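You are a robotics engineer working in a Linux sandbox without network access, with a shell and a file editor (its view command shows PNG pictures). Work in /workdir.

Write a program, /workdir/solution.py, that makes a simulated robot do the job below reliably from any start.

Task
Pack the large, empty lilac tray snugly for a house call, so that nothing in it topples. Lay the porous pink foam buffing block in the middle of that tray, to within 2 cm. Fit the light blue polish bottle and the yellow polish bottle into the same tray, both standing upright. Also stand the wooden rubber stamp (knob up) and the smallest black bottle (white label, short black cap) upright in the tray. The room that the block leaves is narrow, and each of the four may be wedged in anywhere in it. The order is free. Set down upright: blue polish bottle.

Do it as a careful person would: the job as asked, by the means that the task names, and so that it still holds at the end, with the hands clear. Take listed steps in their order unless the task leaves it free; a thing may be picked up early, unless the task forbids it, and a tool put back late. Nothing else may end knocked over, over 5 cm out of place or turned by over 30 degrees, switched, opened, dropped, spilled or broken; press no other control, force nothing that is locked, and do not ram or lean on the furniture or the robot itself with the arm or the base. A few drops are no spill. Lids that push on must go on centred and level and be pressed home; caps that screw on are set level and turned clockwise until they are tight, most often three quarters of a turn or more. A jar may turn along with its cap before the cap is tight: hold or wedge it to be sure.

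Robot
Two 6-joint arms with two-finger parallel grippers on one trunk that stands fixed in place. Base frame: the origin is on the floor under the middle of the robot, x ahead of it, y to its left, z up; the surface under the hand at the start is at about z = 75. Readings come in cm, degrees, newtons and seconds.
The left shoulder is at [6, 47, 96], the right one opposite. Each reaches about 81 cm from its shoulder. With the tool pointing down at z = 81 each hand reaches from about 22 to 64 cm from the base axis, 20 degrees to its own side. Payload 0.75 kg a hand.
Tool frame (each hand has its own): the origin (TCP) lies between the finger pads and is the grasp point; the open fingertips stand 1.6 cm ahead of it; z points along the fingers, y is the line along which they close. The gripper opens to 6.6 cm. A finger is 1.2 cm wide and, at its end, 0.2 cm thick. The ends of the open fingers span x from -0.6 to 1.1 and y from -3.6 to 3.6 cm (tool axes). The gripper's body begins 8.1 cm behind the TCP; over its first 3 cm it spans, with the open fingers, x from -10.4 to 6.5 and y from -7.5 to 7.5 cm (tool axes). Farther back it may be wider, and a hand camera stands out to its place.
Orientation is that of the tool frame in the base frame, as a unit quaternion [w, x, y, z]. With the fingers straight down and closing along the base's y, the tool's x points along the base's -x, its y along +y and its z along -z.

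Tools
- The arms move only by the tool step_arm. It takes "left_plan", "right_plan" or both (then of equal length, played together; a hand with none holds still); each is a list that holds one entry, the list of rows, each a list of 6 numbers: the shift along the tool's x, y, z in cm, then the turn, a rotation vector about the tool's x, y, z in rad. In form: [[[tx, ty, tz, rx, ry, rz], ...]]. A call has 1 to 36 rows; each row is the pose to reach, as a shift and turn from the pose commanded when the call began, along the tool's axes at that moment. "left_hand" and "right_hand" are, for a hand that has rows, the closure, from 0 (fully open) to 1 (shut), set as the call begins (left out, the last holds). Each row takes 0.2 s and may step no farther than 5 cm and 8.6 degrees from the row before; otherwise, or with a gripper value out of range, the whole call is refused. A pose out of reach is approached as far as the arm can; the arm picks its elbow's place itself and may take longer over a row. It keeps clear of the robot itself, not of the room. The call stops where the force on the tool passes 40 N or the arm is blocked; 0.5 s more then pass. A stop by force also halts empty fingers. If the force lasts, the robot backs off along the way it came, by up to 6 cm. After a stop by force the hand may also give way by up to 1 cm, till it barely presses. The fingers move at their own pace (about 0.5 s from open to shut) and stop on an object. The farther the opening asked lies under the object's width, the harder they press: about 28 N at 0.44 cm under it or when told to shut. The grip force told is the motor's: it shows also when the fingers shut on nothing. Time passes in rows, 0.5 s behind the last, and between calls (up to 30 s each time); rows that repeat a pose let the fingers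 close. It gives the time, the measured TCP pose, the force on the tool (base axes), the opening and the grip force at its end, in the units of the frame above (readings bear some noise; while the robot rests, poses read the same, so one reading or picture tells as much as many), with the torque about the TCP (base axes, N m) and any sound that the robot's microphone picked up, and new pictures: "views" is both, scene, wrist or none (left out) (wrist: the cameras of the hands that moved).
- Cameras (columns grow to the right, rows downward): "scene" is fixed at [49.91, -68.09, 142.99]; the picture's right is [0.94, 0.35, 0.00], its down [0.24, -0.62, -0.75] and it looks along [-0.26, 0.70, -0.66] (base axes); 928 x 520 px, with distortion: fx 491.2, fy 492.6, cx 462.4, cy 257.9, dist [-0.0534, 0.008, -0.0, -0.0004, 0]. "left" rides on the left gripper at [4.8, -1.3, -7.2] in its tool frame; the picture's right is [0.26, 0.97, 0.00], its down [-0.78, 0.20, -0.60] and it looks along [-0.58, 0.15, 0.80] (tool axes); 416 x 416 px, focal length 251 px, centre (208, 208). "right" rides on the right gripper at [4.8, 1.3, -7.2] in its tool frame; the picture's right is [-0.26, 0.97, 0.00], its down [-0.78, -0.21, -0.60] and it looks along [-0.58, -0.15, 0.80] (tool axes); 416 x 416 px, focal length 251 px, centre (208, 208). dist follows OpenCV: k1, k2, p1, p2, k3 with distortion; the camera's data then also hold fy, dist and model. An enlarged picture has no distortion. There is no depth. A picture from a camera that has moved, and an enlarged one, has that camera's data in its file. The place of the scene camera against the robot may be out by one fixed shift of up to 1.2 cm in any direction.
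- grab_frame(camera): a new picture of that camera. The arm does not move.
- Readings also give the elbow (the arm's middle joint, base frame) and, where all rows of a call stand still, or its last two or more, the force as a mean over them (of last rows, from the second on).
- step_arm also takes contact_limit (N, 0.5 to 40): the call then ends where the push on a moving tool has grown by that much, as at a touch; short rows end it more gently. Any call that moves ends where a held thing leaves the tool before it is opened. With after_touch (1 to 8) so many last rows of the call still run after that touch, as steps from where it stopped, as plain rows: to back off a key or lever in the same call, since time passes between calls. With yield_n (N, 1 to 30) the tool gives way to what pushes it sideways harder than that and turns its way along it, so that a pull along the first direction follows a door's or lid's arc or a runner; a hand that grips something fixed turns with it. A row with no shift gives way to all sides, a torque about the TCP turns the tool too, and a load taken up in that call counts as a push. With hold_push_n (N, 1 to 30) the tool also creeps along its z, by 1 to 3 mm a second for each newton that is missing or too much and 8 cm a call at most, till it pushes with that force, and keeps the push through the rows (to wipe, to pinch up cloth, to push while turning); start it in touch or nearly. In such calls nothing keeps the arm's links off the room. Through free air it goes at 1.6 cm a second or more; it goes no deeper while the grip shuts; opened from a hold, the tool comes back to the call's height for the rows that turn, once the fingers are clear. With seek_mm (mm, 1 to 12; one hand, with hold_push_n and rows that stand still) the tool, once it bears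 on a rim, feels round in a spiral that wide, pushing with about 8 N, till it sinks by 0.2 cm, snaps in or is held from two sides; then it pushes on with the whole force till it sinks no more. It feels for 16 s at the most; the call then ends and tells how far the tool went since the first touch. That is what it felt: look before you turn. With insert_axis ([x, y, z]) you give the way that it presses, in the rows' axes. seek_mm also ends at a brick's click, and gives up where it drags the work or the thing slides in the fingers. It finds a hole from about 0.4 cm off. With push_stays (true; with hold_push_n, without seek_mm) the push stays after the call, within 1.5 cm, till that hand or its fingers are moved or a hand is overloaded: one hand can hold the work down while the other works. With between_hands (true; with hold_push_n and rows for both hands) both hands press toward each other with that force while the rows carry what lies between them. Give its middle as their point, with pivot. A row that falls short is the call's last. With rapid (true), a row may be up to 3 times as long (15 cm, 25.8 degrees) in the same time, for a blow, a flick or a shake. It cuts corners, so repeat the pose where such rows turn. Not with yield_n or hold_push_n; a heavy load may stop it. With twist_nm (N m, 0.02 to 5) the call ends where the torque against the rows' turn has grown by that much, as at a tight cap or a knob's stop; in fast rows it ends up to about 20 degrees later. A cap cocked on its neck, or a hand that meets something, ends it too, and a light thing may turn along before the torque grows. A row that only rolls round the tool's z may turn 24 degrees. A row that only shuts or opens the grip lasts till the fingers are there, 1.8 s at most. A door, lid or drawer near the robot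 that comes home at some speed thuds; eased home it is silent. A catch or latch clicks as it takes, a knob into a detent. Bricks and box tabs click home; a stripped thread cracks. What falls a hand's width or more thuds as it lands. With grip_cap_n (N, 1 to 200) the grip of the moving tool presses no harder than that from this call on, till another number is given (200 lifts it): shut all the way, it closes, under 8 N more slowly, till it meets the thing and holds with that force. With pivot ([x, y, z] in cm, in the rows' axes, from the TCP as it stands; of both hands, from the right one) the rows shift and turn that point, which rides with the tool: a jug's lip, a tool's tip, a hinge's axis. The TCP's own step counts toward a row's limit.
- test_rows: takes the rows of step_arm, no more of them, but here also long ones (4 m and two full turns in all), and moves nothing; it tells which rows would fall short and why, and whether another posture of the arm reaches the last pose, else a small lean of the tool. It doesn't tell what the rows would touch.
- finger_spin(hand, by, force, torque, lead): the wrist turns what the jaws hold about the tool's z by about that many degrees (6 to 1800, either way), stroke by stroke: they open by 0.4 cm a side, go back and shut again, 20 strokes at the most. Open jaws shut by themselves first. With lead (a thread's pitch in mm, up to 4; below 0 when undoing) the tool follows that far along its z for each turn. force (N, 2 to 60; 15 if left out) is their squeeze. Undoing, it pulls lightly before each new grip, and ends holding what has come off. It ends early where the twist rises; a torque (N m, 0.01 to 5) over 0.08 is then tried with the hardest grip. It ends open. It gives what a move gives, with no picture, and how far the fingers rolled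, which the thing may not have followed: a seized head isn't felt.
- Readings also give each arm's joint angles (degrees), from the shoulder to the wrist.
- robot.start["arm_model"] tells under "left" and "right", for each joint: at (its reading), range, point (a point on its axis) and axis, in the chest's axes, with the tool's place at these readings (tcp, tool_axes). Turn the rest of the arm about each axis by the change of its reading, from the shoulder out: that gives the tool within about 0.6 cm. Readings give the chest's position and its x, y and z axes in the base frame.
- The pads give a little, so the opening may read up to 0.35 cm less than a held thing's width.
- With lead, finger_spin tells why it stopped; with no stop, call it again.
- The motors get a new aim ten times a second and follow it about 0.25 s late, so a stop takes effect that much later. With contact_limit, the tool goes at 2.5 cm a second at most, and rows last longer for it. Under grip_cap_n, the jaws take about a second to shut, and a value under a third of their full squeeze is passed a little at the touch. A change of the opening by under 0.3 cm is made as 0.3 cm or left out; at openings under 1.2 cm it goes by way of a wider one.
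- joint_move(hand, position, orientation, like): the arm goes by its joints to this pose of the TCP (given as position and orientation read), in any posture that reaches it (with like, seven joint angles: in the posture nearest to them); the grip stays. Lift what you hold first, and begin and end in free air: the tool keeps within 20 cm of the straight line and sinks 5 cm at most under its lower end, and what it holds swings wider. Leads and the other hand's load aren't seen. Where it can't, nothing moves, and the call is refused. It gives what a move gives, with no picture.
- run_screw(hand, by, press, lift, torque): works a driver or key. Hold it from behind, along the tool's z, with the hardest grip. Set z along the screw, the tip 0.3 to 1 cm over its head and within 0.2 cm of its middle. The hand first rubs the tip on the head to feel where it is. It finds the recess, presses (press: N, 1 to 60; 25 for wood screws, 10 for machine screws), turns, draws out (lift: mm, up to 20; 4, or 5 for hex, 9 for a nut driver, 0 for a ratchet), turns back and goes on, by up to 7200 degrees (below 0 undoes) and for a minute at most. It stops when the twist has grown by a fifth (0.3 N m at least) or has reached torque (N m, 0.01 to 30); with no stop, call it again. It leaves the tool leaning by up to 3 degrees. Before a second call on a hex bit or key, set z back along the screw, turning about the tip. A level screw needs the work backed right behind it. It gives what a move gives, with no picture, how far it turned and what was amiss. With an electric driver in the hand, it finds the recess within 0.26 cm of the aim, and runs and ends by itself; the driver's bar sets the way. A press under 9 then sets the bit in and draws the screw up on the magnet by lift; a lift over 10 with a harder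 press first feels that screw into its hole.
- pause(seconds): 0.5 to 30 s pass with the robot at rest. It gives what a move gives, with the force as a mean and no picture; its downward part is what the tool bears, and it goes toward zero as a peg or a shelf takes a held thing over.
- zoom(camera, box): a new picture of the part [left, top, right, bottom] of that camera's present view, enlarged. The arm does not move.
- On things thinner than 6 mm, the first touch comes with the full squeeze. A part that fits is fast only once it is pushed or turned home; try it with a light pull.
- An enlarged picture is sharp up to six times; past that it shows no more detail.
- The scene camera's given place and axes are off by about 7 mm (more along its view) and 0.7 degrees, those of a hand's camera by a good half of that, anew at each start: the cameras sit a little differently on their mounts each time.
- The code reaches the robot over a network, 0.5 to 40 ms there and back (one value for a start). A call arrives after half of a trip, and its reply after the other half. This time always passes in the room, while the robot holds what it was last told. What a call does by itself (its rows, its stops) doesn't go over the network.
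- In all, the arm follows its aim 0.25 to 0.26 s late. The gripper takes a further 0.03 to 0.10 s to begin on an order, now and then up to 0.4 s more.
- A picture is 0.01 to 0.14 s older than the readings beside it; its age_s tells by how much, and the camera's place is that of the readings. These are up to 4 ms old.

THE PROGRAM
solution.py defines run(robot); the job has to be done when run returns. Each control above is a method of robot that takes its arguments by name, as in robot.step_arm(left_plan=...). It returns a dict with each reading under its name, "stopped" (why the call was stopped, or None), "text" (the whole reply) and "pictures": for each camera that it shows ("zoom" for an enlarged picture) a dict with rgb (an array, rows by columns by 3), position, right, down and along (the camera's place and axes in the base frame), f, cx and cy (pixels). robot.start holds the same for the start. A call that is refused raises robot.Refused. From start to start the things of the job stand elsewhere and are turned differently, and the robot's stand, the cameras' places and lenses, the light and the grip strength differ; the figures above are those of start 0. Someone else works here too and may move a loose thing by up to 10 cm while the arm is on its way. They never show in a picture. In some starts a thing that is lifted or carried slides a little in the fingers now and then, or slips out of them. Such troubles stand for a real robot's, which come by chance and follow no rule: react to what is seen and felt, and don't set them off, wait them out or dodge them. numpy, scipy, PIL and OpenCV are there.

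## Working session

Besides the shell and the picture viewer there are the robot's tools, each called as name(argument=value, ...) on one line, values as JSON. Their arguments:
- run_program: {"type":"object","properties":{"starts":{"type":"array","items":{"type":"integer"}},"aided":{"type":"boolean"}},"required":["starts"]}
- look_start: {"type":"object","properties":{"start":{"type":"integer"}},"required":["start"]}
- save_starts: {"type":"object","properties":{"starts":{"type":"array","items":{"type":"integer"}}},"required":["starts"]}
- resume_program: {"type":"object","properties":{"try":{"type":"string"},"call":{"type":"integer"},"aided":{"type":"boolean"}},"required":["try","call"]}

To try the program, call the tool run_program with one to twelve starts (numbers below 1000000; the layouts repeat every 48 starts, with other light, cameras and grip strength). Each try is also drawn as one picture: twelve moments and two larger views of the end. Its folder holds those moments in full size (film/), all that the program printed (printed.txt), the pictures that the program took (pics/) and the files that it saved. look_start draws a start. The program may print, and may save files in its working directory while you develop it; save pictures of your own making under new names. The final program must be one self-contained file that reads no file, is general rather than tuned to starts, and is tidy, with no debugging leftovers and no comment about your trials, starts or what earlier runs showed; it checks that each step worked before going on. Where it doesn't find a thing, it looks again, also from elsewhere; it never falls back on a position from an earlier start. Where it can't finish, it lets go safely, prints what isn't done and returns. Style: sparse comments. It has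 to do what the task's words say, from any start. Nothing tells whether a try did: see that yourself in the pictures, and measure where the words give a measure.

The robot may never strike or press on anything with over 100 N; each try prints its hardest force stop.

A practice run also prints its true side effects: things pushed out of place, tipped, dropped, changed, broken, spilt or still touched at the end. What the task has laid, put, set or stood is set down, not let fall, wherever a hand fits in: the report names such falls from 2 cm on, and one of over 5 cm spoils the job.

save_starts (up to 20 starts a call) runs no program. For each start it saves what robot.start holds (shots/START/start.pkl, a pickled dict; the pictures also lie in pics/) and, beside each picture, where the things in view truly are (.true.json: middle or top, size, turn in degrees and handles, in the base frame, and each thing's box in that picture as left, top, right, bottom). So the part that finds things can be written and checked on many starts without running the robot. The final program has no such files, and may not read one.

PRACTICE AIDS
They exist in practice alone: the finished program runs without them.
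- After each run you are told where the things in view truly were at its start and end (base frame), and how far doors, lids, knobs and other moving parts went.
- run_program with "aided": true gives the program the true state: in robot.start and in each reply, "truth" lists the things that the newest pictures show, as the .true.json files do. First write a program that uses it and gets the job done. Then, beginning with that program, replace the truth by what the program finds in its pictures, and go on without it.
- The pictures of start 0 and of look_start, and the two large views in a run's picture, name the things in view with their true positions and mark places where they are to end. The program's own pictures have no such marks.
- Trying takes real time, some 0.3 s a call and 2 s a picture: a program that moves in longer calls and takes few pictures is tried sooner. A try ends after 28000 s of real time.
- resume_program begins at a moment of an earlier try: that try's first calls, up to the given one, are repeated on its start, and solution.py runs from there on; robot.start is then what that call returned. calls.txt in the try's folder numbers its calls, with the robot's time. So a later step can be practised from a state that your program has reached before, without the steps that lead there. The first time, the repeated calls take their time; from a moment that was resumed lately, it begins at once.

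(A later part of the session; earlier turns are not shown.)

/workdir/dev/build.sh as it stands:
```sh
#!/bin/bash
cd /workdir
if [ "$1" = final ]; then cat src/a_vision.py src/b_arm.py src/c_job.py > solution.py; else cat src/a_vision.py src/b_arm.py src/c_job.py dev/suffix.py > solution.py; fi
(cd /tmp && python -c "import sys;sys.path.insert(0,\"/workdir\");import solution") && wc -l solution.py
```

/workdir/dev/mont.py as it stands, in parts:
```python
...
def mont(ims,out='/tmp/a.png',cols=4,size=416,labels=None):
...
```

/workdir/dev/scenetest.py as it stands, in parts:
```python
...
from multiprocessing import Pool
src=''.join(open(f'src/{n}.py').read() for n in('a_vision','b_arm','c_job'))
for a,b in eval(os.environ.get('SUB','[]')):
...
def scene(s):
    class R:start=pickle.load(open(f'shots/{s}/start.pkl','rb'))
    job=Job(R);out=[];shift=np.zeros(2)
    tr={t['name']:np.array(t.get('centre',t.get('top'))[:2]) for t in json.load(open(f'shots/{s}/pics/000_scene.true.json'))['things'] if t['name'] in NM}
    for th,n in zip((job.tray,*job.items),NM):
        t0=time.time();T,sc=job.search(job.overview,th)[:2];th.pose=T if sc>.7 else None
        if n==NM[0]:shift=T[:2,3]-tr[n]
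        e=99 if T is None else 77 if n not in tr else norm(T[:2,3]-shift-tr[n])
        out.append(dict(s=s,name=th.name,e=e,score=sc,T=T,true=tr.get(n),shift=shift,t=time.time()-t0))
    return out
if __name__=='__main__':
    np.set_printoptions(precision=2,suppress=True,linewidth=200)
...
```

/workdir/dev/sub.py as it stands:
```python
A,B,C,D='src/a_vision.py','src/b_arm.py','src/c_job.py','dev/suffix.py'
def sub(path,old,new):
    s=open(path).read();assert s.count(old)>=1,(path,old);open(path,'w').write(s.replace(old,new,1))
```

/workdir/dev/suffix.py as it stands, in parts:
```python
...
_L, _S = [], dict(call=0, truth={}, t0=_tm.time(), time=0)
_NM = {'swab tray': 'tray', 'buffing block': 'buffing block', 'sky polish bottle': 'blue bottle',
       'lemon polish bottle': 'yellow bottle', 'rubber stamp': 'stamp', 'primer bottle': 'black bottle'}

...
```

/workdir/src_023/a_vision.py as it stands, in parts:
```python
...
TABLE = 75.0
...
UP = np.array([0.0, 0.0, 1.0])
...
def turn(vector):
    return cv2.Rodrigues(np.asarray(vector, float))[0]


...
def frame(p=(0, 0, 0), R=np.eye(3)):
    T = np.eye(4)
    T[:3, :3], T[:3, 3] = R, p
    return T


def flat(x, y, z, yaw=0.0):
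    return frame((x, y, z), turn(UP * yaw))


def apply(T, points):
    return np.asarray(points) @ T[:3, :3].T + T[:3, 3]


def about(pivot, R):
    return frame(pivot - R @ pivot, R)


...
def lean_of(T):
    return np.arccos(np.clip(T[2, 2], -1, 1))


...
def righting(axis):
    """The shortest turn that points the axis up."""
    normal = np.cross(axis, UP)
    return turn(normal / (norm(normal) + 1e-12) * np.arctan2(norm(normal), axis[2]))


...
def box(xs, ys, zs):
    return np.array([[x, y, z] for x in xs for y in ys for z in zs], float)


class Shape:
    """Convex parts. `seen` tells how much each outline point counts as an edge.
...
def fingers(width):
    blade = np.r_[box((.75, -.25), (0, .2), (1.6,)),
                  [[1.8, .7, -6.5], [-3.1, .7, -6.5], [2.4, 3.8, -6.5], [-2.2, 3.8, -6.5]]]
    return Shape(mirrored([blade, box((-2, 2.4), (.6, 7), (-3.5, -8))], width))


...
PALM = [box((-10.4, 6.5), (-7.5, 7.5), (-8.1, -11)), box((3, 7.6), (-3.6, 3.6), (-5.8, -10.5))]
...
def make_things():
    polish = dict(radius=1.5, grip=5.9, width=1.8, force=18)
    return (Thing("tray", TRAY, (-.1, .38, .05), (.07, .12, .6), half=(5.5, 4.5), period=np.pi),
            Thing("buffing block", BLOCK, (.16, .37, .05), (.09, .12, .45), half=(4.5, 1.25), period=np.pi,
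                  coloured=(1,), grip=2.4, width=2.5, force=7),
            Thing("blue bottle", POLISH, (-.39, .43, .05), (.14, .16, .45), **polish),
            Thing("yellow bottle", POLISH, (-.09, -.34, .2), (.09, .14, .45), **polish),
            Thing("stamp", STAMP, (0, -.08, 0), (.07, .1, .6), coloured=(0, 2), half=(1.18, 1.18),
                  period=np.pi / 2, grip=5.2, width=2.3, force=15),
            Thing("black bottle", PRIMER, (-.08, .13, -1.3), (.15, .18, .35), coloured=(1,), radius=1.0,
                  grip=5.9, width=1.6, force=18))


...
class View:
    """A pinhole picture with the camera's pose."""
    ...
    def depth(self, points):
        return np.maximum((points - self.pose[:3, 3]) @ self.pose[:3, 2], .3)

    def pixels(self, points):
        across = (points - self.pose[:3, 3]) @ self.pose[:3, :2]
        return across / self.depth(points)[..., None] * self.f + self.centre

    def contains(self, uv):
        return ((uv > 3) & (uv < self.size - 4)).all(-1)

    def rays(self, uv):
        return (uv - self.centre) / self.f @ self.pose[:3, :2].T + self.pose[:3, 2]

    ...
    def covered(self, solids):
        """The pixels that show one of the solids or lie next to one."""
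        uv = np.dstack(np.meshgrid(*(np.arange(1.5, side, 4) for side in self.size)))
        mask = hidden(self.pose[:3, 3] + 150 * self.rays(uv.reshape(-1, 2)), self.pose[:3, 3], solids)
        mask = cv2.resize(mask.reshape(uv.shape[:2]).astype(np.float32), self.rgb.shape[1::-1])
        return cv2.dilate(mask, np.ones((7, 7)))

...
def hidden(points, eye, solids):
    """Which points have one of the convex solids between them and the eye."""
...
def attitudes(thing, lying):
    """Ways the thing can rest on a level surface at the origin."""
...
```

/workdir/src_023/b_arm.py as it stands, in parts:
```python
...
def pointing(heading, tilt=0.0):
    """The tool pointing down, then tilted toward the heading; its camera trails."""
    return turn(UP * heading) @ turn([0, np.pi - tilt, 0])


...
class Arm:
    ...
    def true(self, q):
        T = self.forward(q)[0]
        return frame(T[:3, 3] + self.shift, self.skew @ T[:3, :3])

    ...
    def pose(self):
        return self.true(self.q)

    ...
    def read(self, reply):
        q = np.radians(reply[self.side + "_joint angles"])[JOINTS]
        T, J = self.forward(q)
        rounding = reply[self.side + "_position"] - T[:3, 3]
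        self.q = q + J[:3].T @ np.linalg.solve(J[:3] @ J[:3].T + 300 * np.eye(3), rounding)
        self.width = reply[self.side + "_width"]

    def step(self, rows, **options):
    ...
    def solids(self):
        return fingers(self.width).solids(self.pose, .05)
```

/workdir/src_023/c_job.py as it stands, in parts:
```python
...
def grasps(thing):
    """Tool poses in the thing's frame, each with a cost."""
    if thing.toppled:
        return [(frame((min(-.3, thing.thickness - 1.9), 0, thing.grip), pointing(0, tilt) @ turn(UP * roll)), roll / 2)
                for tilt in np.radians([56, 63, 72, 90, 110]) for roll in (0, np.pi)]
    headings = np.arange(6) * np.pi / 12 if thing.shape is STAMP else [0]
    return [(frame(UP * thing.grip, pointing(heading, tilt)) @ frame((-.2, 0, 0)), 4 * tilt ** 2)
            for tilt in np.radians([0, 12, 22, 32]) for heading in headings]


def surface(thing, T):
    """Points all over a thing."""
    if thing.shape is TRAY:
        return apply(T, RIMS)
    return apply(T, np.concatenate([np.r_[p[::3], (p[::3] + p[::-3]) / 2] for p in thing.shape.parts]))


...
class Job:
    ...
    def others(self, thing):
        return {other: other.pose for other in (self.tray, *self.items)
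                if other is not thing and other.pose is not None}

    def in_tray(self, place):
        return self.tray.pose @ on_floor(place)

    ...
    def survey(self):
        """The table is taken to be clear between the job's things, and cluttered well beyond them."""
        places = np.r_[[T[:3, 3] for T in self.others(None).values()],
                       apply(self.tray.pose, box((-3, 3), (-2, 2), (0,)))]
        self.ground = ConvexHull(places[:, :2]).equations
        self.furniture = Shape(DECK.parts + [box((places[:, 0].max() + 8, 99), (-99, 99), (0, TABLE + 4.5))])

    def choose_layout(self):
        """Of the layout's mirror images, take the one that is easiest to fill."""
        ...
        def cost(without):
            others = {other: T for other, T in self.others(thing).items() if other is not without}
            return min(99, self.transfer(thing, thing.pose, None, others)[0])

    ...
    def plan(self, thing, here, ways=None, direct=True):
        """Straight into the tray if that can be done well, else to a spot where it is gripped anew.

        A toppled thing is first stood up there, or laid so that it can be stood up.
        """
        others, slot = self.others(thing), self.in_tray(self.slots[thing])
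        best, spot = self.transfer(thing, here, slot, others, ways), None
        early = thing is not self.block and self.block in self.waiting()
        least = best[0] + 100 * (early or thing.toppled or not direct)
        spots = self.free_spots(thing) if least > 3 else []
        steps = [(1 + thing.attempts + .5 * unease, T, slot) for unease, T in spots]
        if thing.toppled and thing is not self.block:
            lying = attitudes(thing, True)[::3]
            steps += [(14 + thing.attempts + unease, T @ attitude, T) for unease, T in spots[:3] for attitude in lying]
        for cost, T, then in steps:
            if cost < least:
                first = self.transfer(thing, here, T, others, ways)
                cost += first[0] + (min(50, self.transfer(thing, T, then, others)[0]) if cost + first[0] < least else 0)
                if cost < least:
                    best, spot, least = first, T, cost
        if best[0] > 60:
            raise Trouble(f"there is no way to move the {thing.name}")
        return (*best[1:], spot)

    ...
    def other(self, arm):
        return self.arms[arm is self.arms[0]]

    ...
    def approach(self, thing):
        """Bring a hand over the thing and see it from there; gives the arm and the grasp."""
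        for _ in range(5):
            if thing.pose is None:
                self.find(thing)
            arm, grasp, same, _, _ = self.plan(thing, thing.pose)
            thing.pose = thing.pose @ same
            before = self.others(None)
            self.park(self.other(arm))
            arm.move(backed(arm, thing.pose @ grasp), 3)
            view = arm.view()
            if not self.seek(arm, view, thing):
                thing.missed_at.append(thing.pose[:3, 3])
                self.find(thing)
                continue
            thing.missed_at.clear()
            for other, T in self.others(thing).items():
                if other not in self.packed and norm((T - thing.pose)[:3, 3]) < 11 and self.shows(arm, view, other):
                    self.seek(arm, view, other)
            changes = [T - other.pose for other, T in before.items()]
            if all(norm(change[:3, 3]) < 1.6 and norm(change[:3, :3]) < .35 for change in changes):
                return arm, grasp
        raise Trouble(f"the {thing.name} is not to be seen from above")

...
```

```bash
cd /workdir; export OMP_NUM_THREADS=1; python - <<'E'
exec(open('dev/sub.py').read())
sub(C,'''        """Bring a hand over the thing and see it from there; gives the arm and the grasp."""
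        for _ in range(5):
''','''        """Bring a hand over the thing and see it from there; gives the arm and the grasp.

        If things are not where the plan had them, it is made anew. As each posture has an error of its own,
        more is let pass each time.
        """
        for leeway in (1, 1.5, 2, 2.5, 3):
''')
sub(C,'''            changes = [T - other.pose for other, T in before.items()]
''','''            changes = [(T - other.pose) / leeway for other, T in before.items()]
''')
E
cat > dev/lying.py <<'E'
"""offline: is there a plan for toppled things? usage: lying.py n_per_layout"""
import pickle,sys,glob,json,os,cv2,time,numpy as np
from multiprocessing import Pool
src=''.join(open(f'src/{n}.py').read() for n in('a_vision','b_arm','c_job'))
for a,b in eval(os.environ.get('SUB','[]')):
    assert a in src,a;src=src.replace(a,b)
src=src.replace("        if best[0] > 60:\n","        self.cost = best[0], least\n        if best[0] > 60:\n")
exec(src);cv2.setNumThreads(1)
NM=['swab tray','buffing block','sky polish bottle','lemon polish bottle','rubber stamp','primer bottle']
def setup(s):
    class R:start=pickle.load(open(f'shots/{s}/start.pkl','rb'))
    job=Job(R);tr={t['name']:t for t in json.load(open(f'shots/{s}/pics/000_scene.true.json'))['things'] if t['name'] in NM}
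    for th,n in zip((job.tray,*job.items),NM):th.pose=flat(*tr[n].get('centre',tr[n].get('top'))[:2],TABLE,np.radians(tr[n]['yaw']))
    job.survey();job.choose_layout();return job
def case(job,k,j,s):
    rng=np.random.default_rng([s,k,j]);th=job.items[k];a=rng.uniform(0,6.28)
    p=th.home[:3,3]+(th.height/2+th.thickness+rng.uniform(-1,1))*np.array([np.cos(a),np.sin(a),0])
    p[0]=max(p[0],17.5+abs(np.cos(a))*th.height/2)
    th.pose=flat(*p,a)@attitudes(th,True)[0];th.attempts=2
    return p,a,min(norm(surface(o,T)[:,None,:2]-surface(th,th.pose)[::5,:2],axis=2).min() for o,T in job.others(th).items())>.3
def advance(job,k):
    for o in job.items[:k]:job.packed[o]=job.slots[o];o.pose=job.in_tray(job.slots[o])
def one(s):
    job=setup(s);out=[]
    for th in job.items:th.home=th.pose
    for k in range(1,5):
        advance(job,k);th=job.items[k]
        for j in range(int(sys.argv[1])):
            p,a,ok=case(job,k,j,s)
            if not ok:continue
            t0=time.time();th.attempts=2
            try:
                arm,grasp,_,_,spot=job.plan(th,th.pose);kind=('slot' if spot is None else 'lay' if lean_of(spot)>.3 else 'stand')
            except Trouble:kind='none';grasp=np.eye(4)
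            out.append((s,k,j,p[:2].round(),round(np.degrees(a)),kind,np.round(job.cost,1),round(180-np.degrees(lean_of(grasp))),round(grasp[2,3],1),time.time()-t0))
    return out
if __name__=='__main__':
    np.set_printoptions(precision=2,suppress=True,linewidth=200)
    R=sum(Pool(2).map(one,range(32),1),[]);pickle.dump(R,open('/tmp/lying.pkl','wb'))
    from collections import Counter
    for k in range(1,5):
        X=[r for r in R if r[1]==k];print(k,Counter(r[5] for r in X),'cost>10:',sum(r[6][0]>10 for r in X),'>25:',sum(r[6][0]>25 for r in X),f't={np.mean([r[-1] for r in X]):.1f}')
    for r in R:
        if r[5]=='none' or r[6][0]>15 or r[6][1]>45:print(*r[:-1])
E
time python dev/lying.py 3
```

```text
Still running in the background as job /tmp/bash_jobs.1000/8e7a730f6a22 (pid 9836).
```

```bash
cat /tmp/bash_jobs.1000/8e7a730f6a22/stdout /tmp/bash_jobs.1000/8e7a730f6a22/stderr
```

```text
1 Counter({'lay': 62, 'stand': 33}) cost>10: 26 >25: 11 t=6.2
2 Counter({'stand': 49, 'lay': 41, 'none': 1}) cost>10: 15 >25: 7 t=5.1
3 Counter({'stand': 54, 'lay': 34, 'none': 8}) cost>10: 15 >25: 9 t=3.5
4 Counter({'stand': 60, 'lay': 31, 'none': 5}) cost>10: 13 >25: 8 t=4.0
1 1 1 [46. 18.] 284 stand [18.6 22.3] 72 5.9
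1 1 2 [42. 19.] 233 stand [34.  37.7] 72 5.9
3 1 0 [45. 23.] 91 lay [22.6 39.4] 110 5.9
3 3 2 [ 23. -26.] 218 none [160.6 177.1] 180 0.0
4 2 1 [47. -9.] 68 lay [24.9 44.5] 110 5.9
5 1 1 [39. 14.] 318 stand [17.1 23.7] 72 5.9
5 1 2 [39. 13.] 309 stand [17.7 24.3] 72 5.9
5 4 0 [26. 30.] 100 none [91.4 97.5] 180 0.0
6 1 2 [43. 23.] 112 stand [59.2 66.8] 72 5.9
6 4 1 [32. 27.] 179 stand [51.7 58.7] 63 5.9
7 1 0 [41.  9.] 277 lay [29.9 49.9] 90 5.9
7 1 1 [40.  8.] 268 stand [31.4 36.4] 72 5.9
7 3 1 [ 21. -23.] 192 none [106.3 126.4] 180 0.0
7 4 1 [28. 22.] 178 lay [17.1 37.2] 110 5.9
7 4 2 [32. 19.] 278 lay [16.7 36.9] 110 5.9
10 3 0 [ 20. -32.] 211 none [177.8 194.8] 180 0.0
10 3 1 [ 20. -34.] 239 none [178.1 195.2] 180 0.0
10 3 2 [ 20. -33.] 240 none [177.9 195. ] 180 0.0
10 4 0 [26. 35.] 114 none [114.4 132.9] 180 0.0
10 4 2 [23. 34.] 156 none [148.4 165.5] 180 0.0
11 1 0 [42. 19.] 73 stand [15.5 19.6] 72 5.9
11 1 2 [40. 18.] 86 lay [42.7 60.7] 110 5.9
11 2 0 [ 44. -26.] 323 stand [15.4 20.2] 72 5.9
12 2 0 [ 31. -17.] 159 lay [37.6 72.3] 72 5.9
12 4 0 [24. 29.] 146 none [133.3 151.6] 180 0.0
12 4 1 [26. 23.] 248 none [112.8 129.9] 180 0.0
14 1 0 [45. 23.] 94 lay [22.8 40.4] 110 5.9
14 1 2 [48. 23.] 59 stand [15.5 19.6] 72 5.9
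14 2 1 [ 41. -19.] 189 lay [49.3 67.9] 110 5.9
14 2 2 [ 47. -22.] 298 stand [27.  31.3] 72 5.9
15 1 0 [37. 21.] 136 stand [19.1 25.5] 56 5.9
15 4 2 [29. 30.] 138 lay [ 37.3 100.5] 90 5.9
16 1 1 [40. 19.] 91 lay [33.5 52.3] 110 5.9
16 2 0 [ 44. -20.] 40 stand [19.2 24.4] 72 5.9
16 2 1 [ 40. -27.] 268 stand [44.8 50. ] 63 5.9
18 1 2 [48. 13.] 301 lay [38.9 56.8] 110 5.9
19 1 0 [40. 23.] 175 lay [28.7 45.8] 110 5.9
20 2 0 [ 43. -23.] 297 lay [23.3 41.8] 110 5.9
20 2 1 [ 43. -21.] 316 stand [43.1 47.2] 63 5.9
21 1 0 [41. 14.] 286 stand [18.  24.3] 72 5.9
21 1 1 [42. 13.] 296 stand [37.1 43.4] 72 5.9
21 1 2 [41. 23.] 80 stand [32.8 39.1] 72 5.9
21 4 2 [28. 30.] 137 lay [39.4 60.6] 110 5.9
22 3 0 [ 23. -25.] 85 none [205.  210.3] 180 0.0
23 1 2 [46. 23.] 3 stand [16.3 22.2] 72 5.9
25 2 0 [ 38. -18.] 60 none [62.9 66.8] 180 0.0
25 3 0 [ 21. -32.] 183 lay [39.1 56.2] 110 5.2
25 3 1 [ 20. -29.] 140 none [172.8 189.5] 180 0.0
25 3 2 [ 21. -33.] 193 none [135.  152.1] 180 0.0
27 1 2 [40. 19.] 91 lay [28.6 46.7] 110 5.9
28 1 1 [43. 21.] 40 stand [15.4 20.3] 72 5.9
28 2 2 [ 44. -20.] 331 stand [15.3 20.1] 72 5.9
30 2 0 [ 42. -17.] 291 stand [16.4 22.7] 72 5.9
30 2 2 [36. -9.] 136 stand [36.  42.3] 72 5.9
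31 1 0 [46. 18.] 76 stand [15.5 22.9] 72 5.9
31 1 1 [41.  9.] 221 stand [21.1 28.5] 56 5.9
31 1 2 [44. 17.] 108 stand [23.8 31.2] 72 5.9

real	15m17.171s
user	29m55.834s
sys	0m7.131s
```

```bash
cd /workdir; export OMP_NUM_THREADS=1; cat > /tmp/v.py <<'E'
import sys;sys.path.insert(0,'dev');from mont import mont
exec(open('dev/scenetest.py').read().split("if __name__")[0])
ims=[]
for s in (0,5,12,25):
    class R:start=pickle.load(open(f'shots/{s}/start.pkl','rb'))
    job=Job(R);v=job.overview
    for arm in job.arms:
        c=v.pixels(apply(arm.pose,[0,0,-5])).astype(int)-70
        if not v.contains(c+70):continue
        big=cv2.copyMakeBorder(v.rgb,100,100,100,100,0)
        im=cv2.resize(np.clip(big[c[1]+100:c[1]+240,c[0]+100:c[0]+240]*2.,0,255).astype(np.uint8),None,fx=3,fy=3,interpolation=cv2.INTER_CUBIC)
        for k,part in enumerate(fingers(6.6).parts+PALM):
            uv=((v.pixels(apply(arm.pose,part))-c+.5)*3).astype(np.int32);cv2.polylines(im,[cv2.convexHull(uv)],True,[(0,255,0),(255,0,0),(0,128,255)][min(2,k//2)],1)
        ims.append(im)
arm=job.arms[0];v=View(R.start['pictures']['left']);im=np.clip(v.rgb*1.8,0,255).astype(np.uint8)
for k,part in enumerate(fingers(6.6).parts):
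    P=apply(arm.pose,part);m=v.covered(Shape([part]).solids(arm.pose))
    cs,_=cv2.findContours((m>.5).astype(np.uint8),0,1);cv2.drawContours(im,cs,-1,[(0,255,0),(255,0,0)][k//2],1)
ims=ims[:5]+[im]
mont(ims,cols=3,size=420)
E
python /tmp/v.py
```

```text
(no output)
```

View /tmp/a.png

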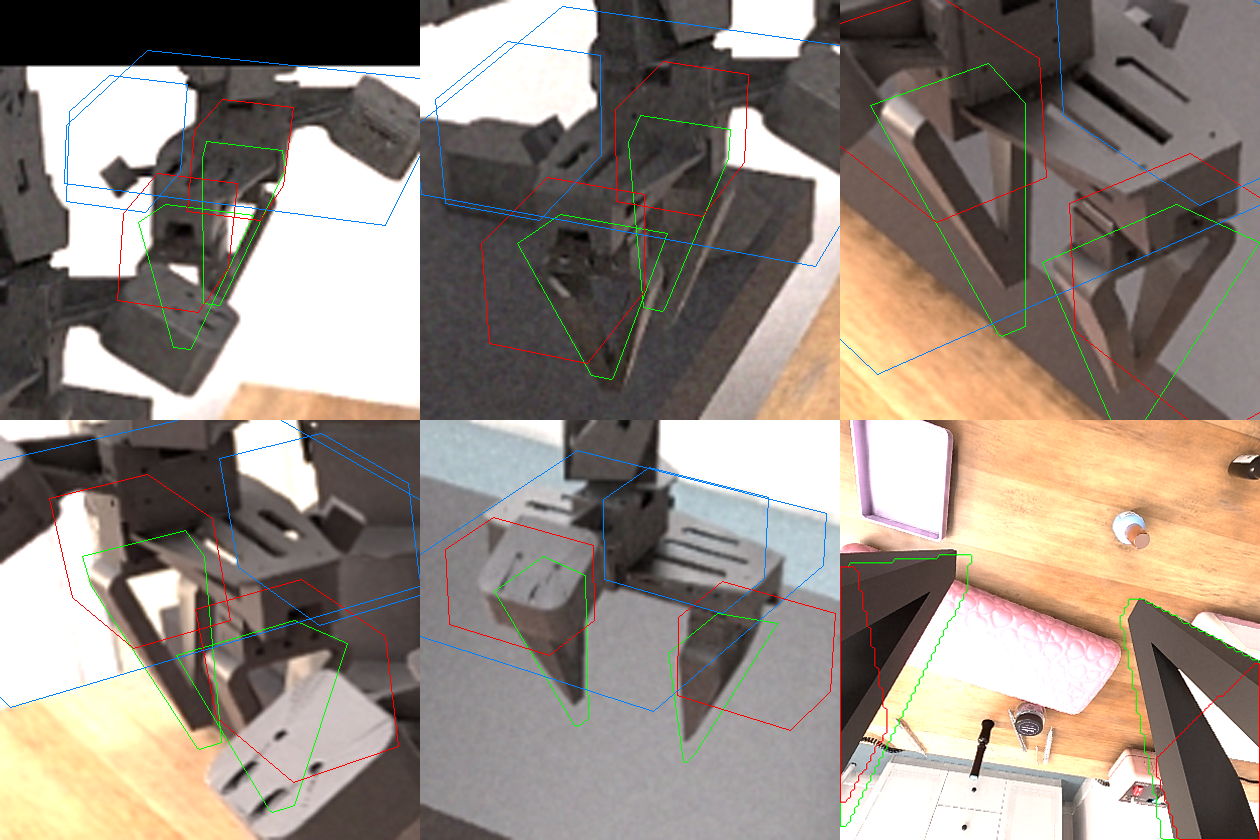

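```bash
cd /workdir; export OMP_NUM_THREADS=1; cat > /tmp/v.py <<'E'
import sys;sys.path.insert(0,'dev');from mont import mont
exec(open('dev/scenetest.py').read().split("if __name__")[0])
ims=[];lab=[]
L=pickle.load(open('runs/023_start65238/log.pkl','rb'));M={};seen=set()
for l in L:
    if l['kind']=='move':side=l['side']
    if l['kind']=='fit' and l['by']=='sight_load':M[side]=l['pose']
for l in L:
    if l['kind']=='move':side=l['side']
    if l['kind']=='step':step=l['r']
    if l['kind']=='view' and l['call']>12 and l['f']<300:
        w=step[side+'_width'];key=(side,round(w/1.3))
        if key in seen or w>5:continue
        seen.add(key)
        v=View(dict(rgb=cv2.imdecode(l['png'],1)[...,::-1].copy(),f=l['f'],cx=l['centre'][0]+.5,cy=l['centre'][1]+.5),M[side]);im=np.clip(v.rgb*1.5,0,255).astype(np.uint8)
        uv=np.dstack(np.meshgrid(np.arange(416),np.arange(416))).reshape(-1,2)
        for k,part in enumerate(fingers(w).parts):
            m=hidden(v.pose[:3,3]+50*v.rays(uv),v.pose[:3,3],Shape([part]).planes).reshape(416,416)
            cs,_=cv2.findContours(m.astype(np.uint8),0,1);cv2.drawContours(im,cs,-1,[(0,255,0),(255,0,0)][k//2],1)
        ims.append(im);lab.append(f'{side} {w}')
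mont(ims[:6],cols=3,size=400,labels=lab)
E
python /tmp/v.py
```

```text
(no output)
```

View /tmp/a.png

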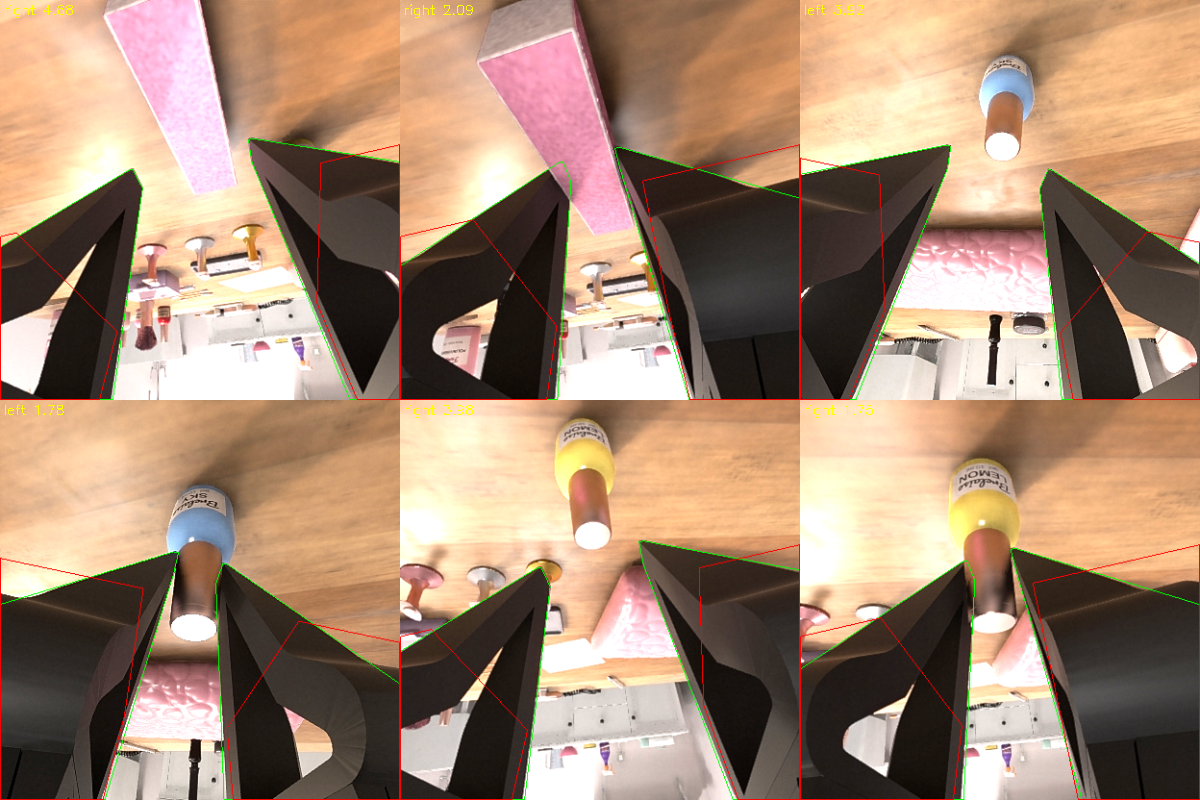

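```bash
cd /workdir; export OMP_NUM_THREADS=1; cp /tmp/lying.pkl /tmp/lying0.pkl; python - <<'E'
exec(open('dev/sub.py').read())
sub(C,'''    """Tool poses in the thing's frame, each with a cost."""
    if thing.toppled:
        return [(frame((min(-.3, thing.thickness - 1.9), 0, thing.grip), pointing(0, tilt) @ turn(UP * roll)), roll / 2)
                for tilt in np.radians([56, 63, 72, 90, 110]) for roll in (0, np.pi)]
''','''    """Tool poses in the thing's frame, each with a cost. A slim thing that is toppled may be taken by its foot too."""
    if thing.toppled:
        ways = [(thing.grip, tilt) for tilt in (56, 63, 72, 90, 110, 125)]
        ways += [(1.1, tilt) for tilt in (72, 90, 108, 125) if 2 * thing.thickness < thing.width + .6]
        return [(frame((min(-.3, thing.thickness - 1.9), 0, grip), pointing(0, np.radians(tilt)) @ turn(UP * roll)),
                 roll / 2) for grip, tilt in ways for roll in (0, np.pi)]
''')
s=open('dev/lying.py').read()
s=s.replace("            p,a,ok=case","            if HARD and (s,k,j) not in HARD:continue\n            p,a,ok=case")
s=s.replace("def setup(s):","HARD={r[:3] for r in pickle.load(open('/tmp/lying0.pkl','rb')) if r[5]=='none' or r[6][0]>25} if os.environ.get('HARD') else None\ndef setup(s):")
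s=s.replace("    job=setup(s);out=[]\n","    if HARD and s not in {h[0] for h in HARD}:return []\n    job=setup(s);out=[]\n")
s=s.replace("if r[5]=='none' or r[6][0]>15 or r[6][1]>45:print","if HARD or r[5]=='none' or r[6][0]>15 or r[6][1]>45:print")
open('dev/lying.py','w').write(s)
E
time HARD=1 python dev/lying.py 3
```

```text
1 Counter({'lay': 7, 'stand': 4}) cost>10: 10 >25: 9 t=9.4
2 Counter({'stand': 4, 'lay': 2, 'none': 1}) cost>10: 6 >25: 6 t=9.2
3 Counter({'lay': 5, 'none': 4}) cost>10: 6 >25: 5 t=13.1
4 Counter({'lay': 8}) cost>10: 5 >25: 1 t=19.3
1 1 2 [42. 19.] 233 stand [34.  37.7] 72 5.9
3 3 2 [ 23. -26.] 218 lay [ 2.2 25.7] 125 1.1
5 4 0 [26. 30.] 100 lay [20.  43.5] 125 1.1
6 1 2 [43. 23.] 112 lay [10.1 36.1] 125 5.9
6 4 1 [32. 27.] 179 lay [ 4.9 28.7] 108 1.1
7 1 0 [41.  9.] 277 lay [29.9 49.9] 90 5.9
7 1 1 [40.  8.] 268 stand [31.4 36.4] 72 5.9
7 3 1 [ 21. -23.] 192 lay [10.1 29.8] 90 1.1
10 3 0 [ 20. -32.] 211 lay [ 54.6 121. ] 125 1.1
10 3 1 [ 20. -34.] 239 none [178.1 195.2] 180 0.0
10 3 2 [ 20. -33.] 240 none [177.9 195. ] 180 0.0
10 4 0 [26. 35.] 114 lay [20.6 38.7] 108 1.1
10 4 2 [23. 34.] 156 lay [11.  28.1] 90 1.1
11 1 2 [40. 18.] 86 lay [42.7 60.7] 110 5.9
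12 2 0 [ 31. -17.] 159 lay [37.6 72.3] 72 5.9
12 4 0 [24. 29.] 146 lay [12.2 30.8] 90 1.1
12 4 1 [26. 23.] 248 lay [54.6 72.9] 108 1.1
14 2 1 [ 41. -19.] 189 lay [ 8.  26.9] 125 5.9
14 2 2 [ 47. -22.] 298 stand [27.  31.3] 72 5.9
15 4 2 [29. 30.] 138 lay [ 4.1 26.2] 108 1.1
16 1 1 [40. 19.] 91 lay [33.5 52.3] 110 5.9
16 2 1 [ 40. -27.] 268 stand [44.8 50. ] 63 5.9
18 1 2 [48. 13.] 301 lay [38.9 56.8] 110 5.9
19 1 0 [40. 23.] 175 lay [ 3.7 21.1] 125 5.9
20 2 1 [ 43. -21.] 316 stand [43.1 47.2] 63 5.9
21 1 1 [42. 13.] 296 stand [37.1 43.4] 72 5.9
21 1 2 [41. 23.] 80 stand [32.8 39.1] 72 5.9
21 4 2 [28. 30.] 137 lay [ 4.8 25.9] 125 5.9
22 3 0 [ 23. -25.] 85 none [173.6 191.9] 180 0.0
25 2 0 [ 38. -18.] 60 none [62.9 66.8] 180 0.0
25 3 0 [ 21. -32.] 183 lay [ 0.8 18. ] 90 1.1
25 3 1 [ 20. -29.] 140 none [151.2 171.6] 180 0.0
25 3 2 [ 21. -33.] 193 lay [ 2.1 19.3] 90 1.1
27 1 2 [40. 19.] 91 lay [28.6 46.7] 110 5.9
30 2 2 [36. -9.] 136 stand [36.  42.3] 72 5.9
real	4m2.132s
user	7m41.882s
sys	0m1.673s
```

```bash
cd /workdir; export OMP_NUM_THREADS=1; time HARD=1 SUB='[("box((-2, 2.4), (.6, 7), (-3.5, -8))","box((-2, 2.4), (.6, 4.4), (-5, -8))")]' python dev/lying.py 3
```

```text
1 Counter({'stand': 8, 'lay': 3}) cost>10: 5 >25: 3 t=5.1
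2 Counter({'stand': 5, 'lay': 1, 'none': 1}) cost>10: 3 >25: 2 t=4.7
3 Counter({'lay': 6, 'none': 3}) cost>10: 3 >25: 3 t=11.9
4 Counter({'lay': 8}) cost>10: 0 >25: 0 t=18.9
1 1 2 [42. 19.] 233 stand [34.  37.7] 72 5.9
3 3 2 [ 23. -26.] 218 lay [ 6.8 24.1] 125 5.2
5 4 0 [26. 30.] 100 lay [ 1.3 22.9] 125 5.9
6 1 2 [43. 23.] 112 lay [10.1 36.1] 125 5.9
6 4 1 [32. 27.] 179 lay [ 4.9 28.7] 108 1.1
7 1 0 [41.  9.] 277 stand [31.3 36.3] 63 5.9
7 1 1 [40.  8.] 268 stand [11.1 16. ] 56 5.9
7 3 1 [ 21. -23.] 192 lay [ 0.7 21.3] 90 1.1
10 3 0 [ 20. -32.] 211 lay [ 3.1 21.4] 125 1.1
10 3 1 [ 20. -34.] 239 none [121.7 140. ] 180 0.0
10 3 2 [ 20. -33.] 240 none [121.7 140. ] 180 0.0
10 4 0 [26. 35.] 114 lay [ 0.9 18. ] 90 1.1
10 4 2 [23. 34.] 156 lay [ 2.6 24.2] 125 5.9
11 1 2 [40. 18.] 86 stand [1.3 5.3] 72 5.9
12 2 0 [ 31. -17.] 159 lay [14.3 32.6] 125 5.9
12 4 0 [24. 29.] 146 lay [ 2.3 21.3] 125 5.9
12 4 1 [26. 23.] 248 lay [ 0.5 19.1] 90 1.1
14 2 1 [ 41. -19.] 189 stand [0.9 5.3] 56 5.9
14 2 2 [ 47. -22.] 298 stand [1.1 5.4] 72 5.9
15 4 2 [29. 30.] 138 lay [ 4.  26.2] 108 1.1
16 1 1 [40. 19.] 91 stand [0.6 5.2] 56 5.9
16 2 1 [ 40. -27.] 268 stand [0.4 5.1] 56 5.9
18 1 2 [48. 13.] 301 lay [38.9 56.8] 110 5.9
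19 1 0 [40. 23.] 175 stand [0.9 4.4] 56 5.9
20 2 1 [ 43. -21.] 316 stand [1.  5.1] 72 5.9
21 1 1 [42. 13.] 296 lay [ 4.4 25.5] 125 5.9
21 1 2 [41. 23.] 80 stand [1.4 7.7] 72 5.9
21 4 2 [28. 30.] 137 lay [ 4.6 25.7] 125 5.9
22 3 0 [ 23. -25.] 85 none [118.7 123.6] 180 0.0
25 2 0 [ 38. -18.] 60 none [62.9 66.8] 180 0.0
25 3 0 [ 21. -32.] 183 lay [ 0.8 18. ] 90 1.1
25 3 1 [ 20. -29.] 140 lay [ 7.4 27.8] 125 1.1
25 3 2 [ 21. -33.] 193 lay [ 2.  19.2] 90 1.1
27 1 2 [40. 19.] 91 stand [0.6 4.7] 63 5.9
30 2 2 [36. -9.] 136 stand [36.  42.3] 72 5.9
real	3m13.777s
user	6m8.035s
sys	0m1.289s
```

```bash
cd /workdir; export OMP_NUM_THREADS=1; cat > /tmp/v.py <<'E'
import sys;sys.path.insert(0,'dev');from mont import mont
exec(open('dev/scenetest.py').read().split("if __name__")[0])
ims=[];lab=[]
for run in ('023_start11916','022_start60','022_start106','023_start84439','023_start36011','023_start86765'):
    L=pickle.load(open(f'runs/{run}/log.pkl','rb'));V={l['call']:l for l in L if l['kind']=='view'};best=None
    for f in L:
        if f['kind']=='fit' and f['by']=='sight' and f['match']>.8 and f['name'] in V[f['call']]['truth'] and len(f['uv'])+(f['name']=='tray')*99>40:
            l=V[f['call']];tr=l['truth'][f['name']]
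            fix=about(f['T'][:3,3],righting(f['T'][:3,2]));fix=frame(np.r_[tr['centre'][:2],TABLE]-f['T'][:3,3])@fix
            v=View(dict(rgb=cv2.imdecode(l['png'],1)[...,::-1].copy(),f=l['f'],cx=l['centre'][0]+.5,cy=l['centre'][1]+.5),fix@f['pose'])
            P=box([18],np.arange(-60,60,.7),[78,84]);uv=v.pixels(P);ok=v.contains(uv)&(uv[:,1]<200)&(v.depth(P)>3)
            n=ok.sum()*(1 if v.pose[0,3]>19 else 0)/ (5+abs(tr['centre'][0]-18))
            if best is None or n>best[0]:best=(n,v,P,f['call'])
    n,v,P,c=best;im=np.clip(v.rgb*1.5,0,255).astype(np.uint8)
    for p,u in zip(P,v.pixels(P)):
        if v.contains(u) and v.depth(p)>3:cv2.circle(im,(int(u[0]),int(u[1])),1,(0,255,0) if p[2]>80 else (255,0,0),-1)
    ims.append(im);lab.append(f'{run[9:]} {c} {v.pose[:3,3].round()}')
mont(ims[:6],cols=3,size=416,labels=lab)
E
python /tmp/v.py
```

```text
(no output)
```

View /tmp/a.png

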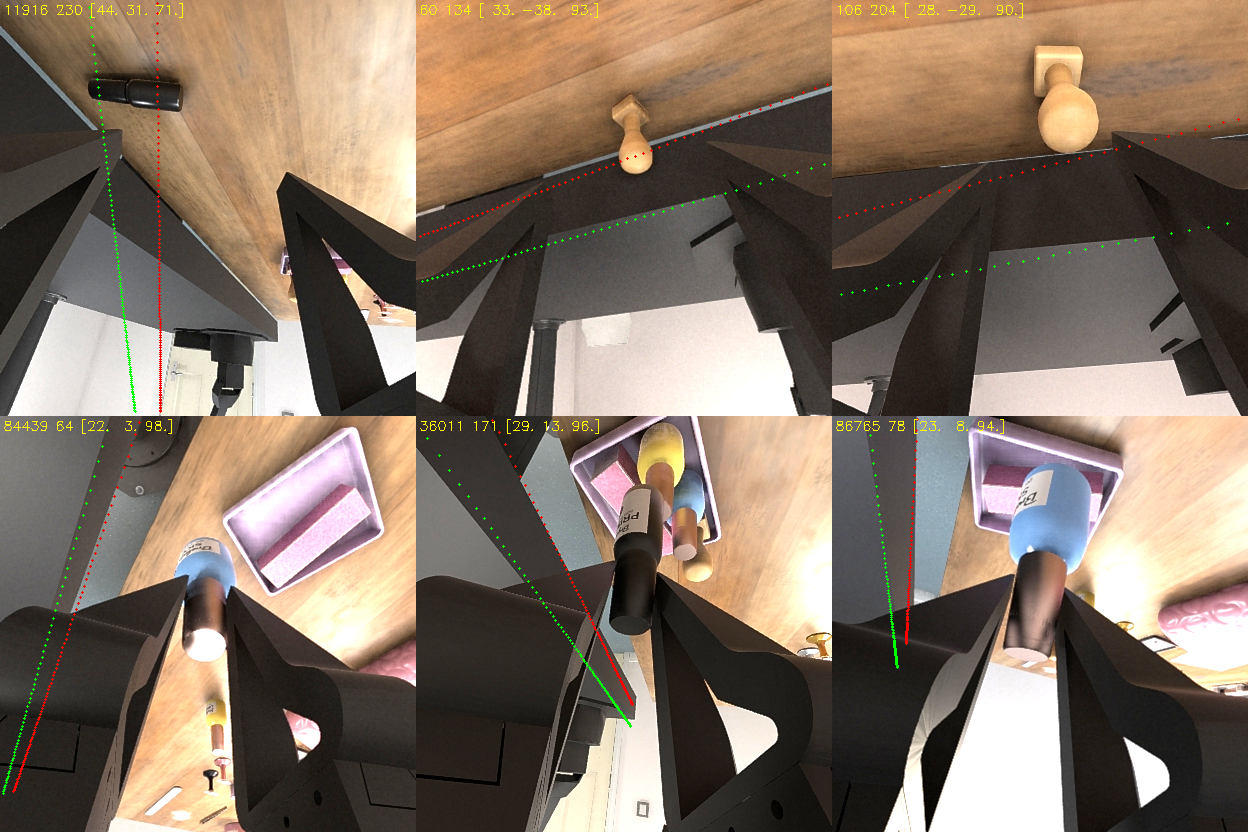

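```bash
cd /workdir; export OMP_NUM_THREADS=1; python - <<'E'
exec(open('dev/sub.py').read())
sub(A,"box((-2, 2.4), (.6, 7), (-3.5, -8))","box((-2, 2.4), (.6, 4.8), (-5, -8))")
for m,w,l in ((1,4,10),(1,4,12),(1,3,25),(1,3,3),(1,1,11),(1,2,20),(4,4,5),(4,3,7)):
    n=m*100000+w*10000;print(n+(l-n)%48,end=', ')
E
dev/build.sh
```

```text
140026, 140028, 130009, 130035, 110027, 120020, 440021, 430039, 1550 solution.py
```

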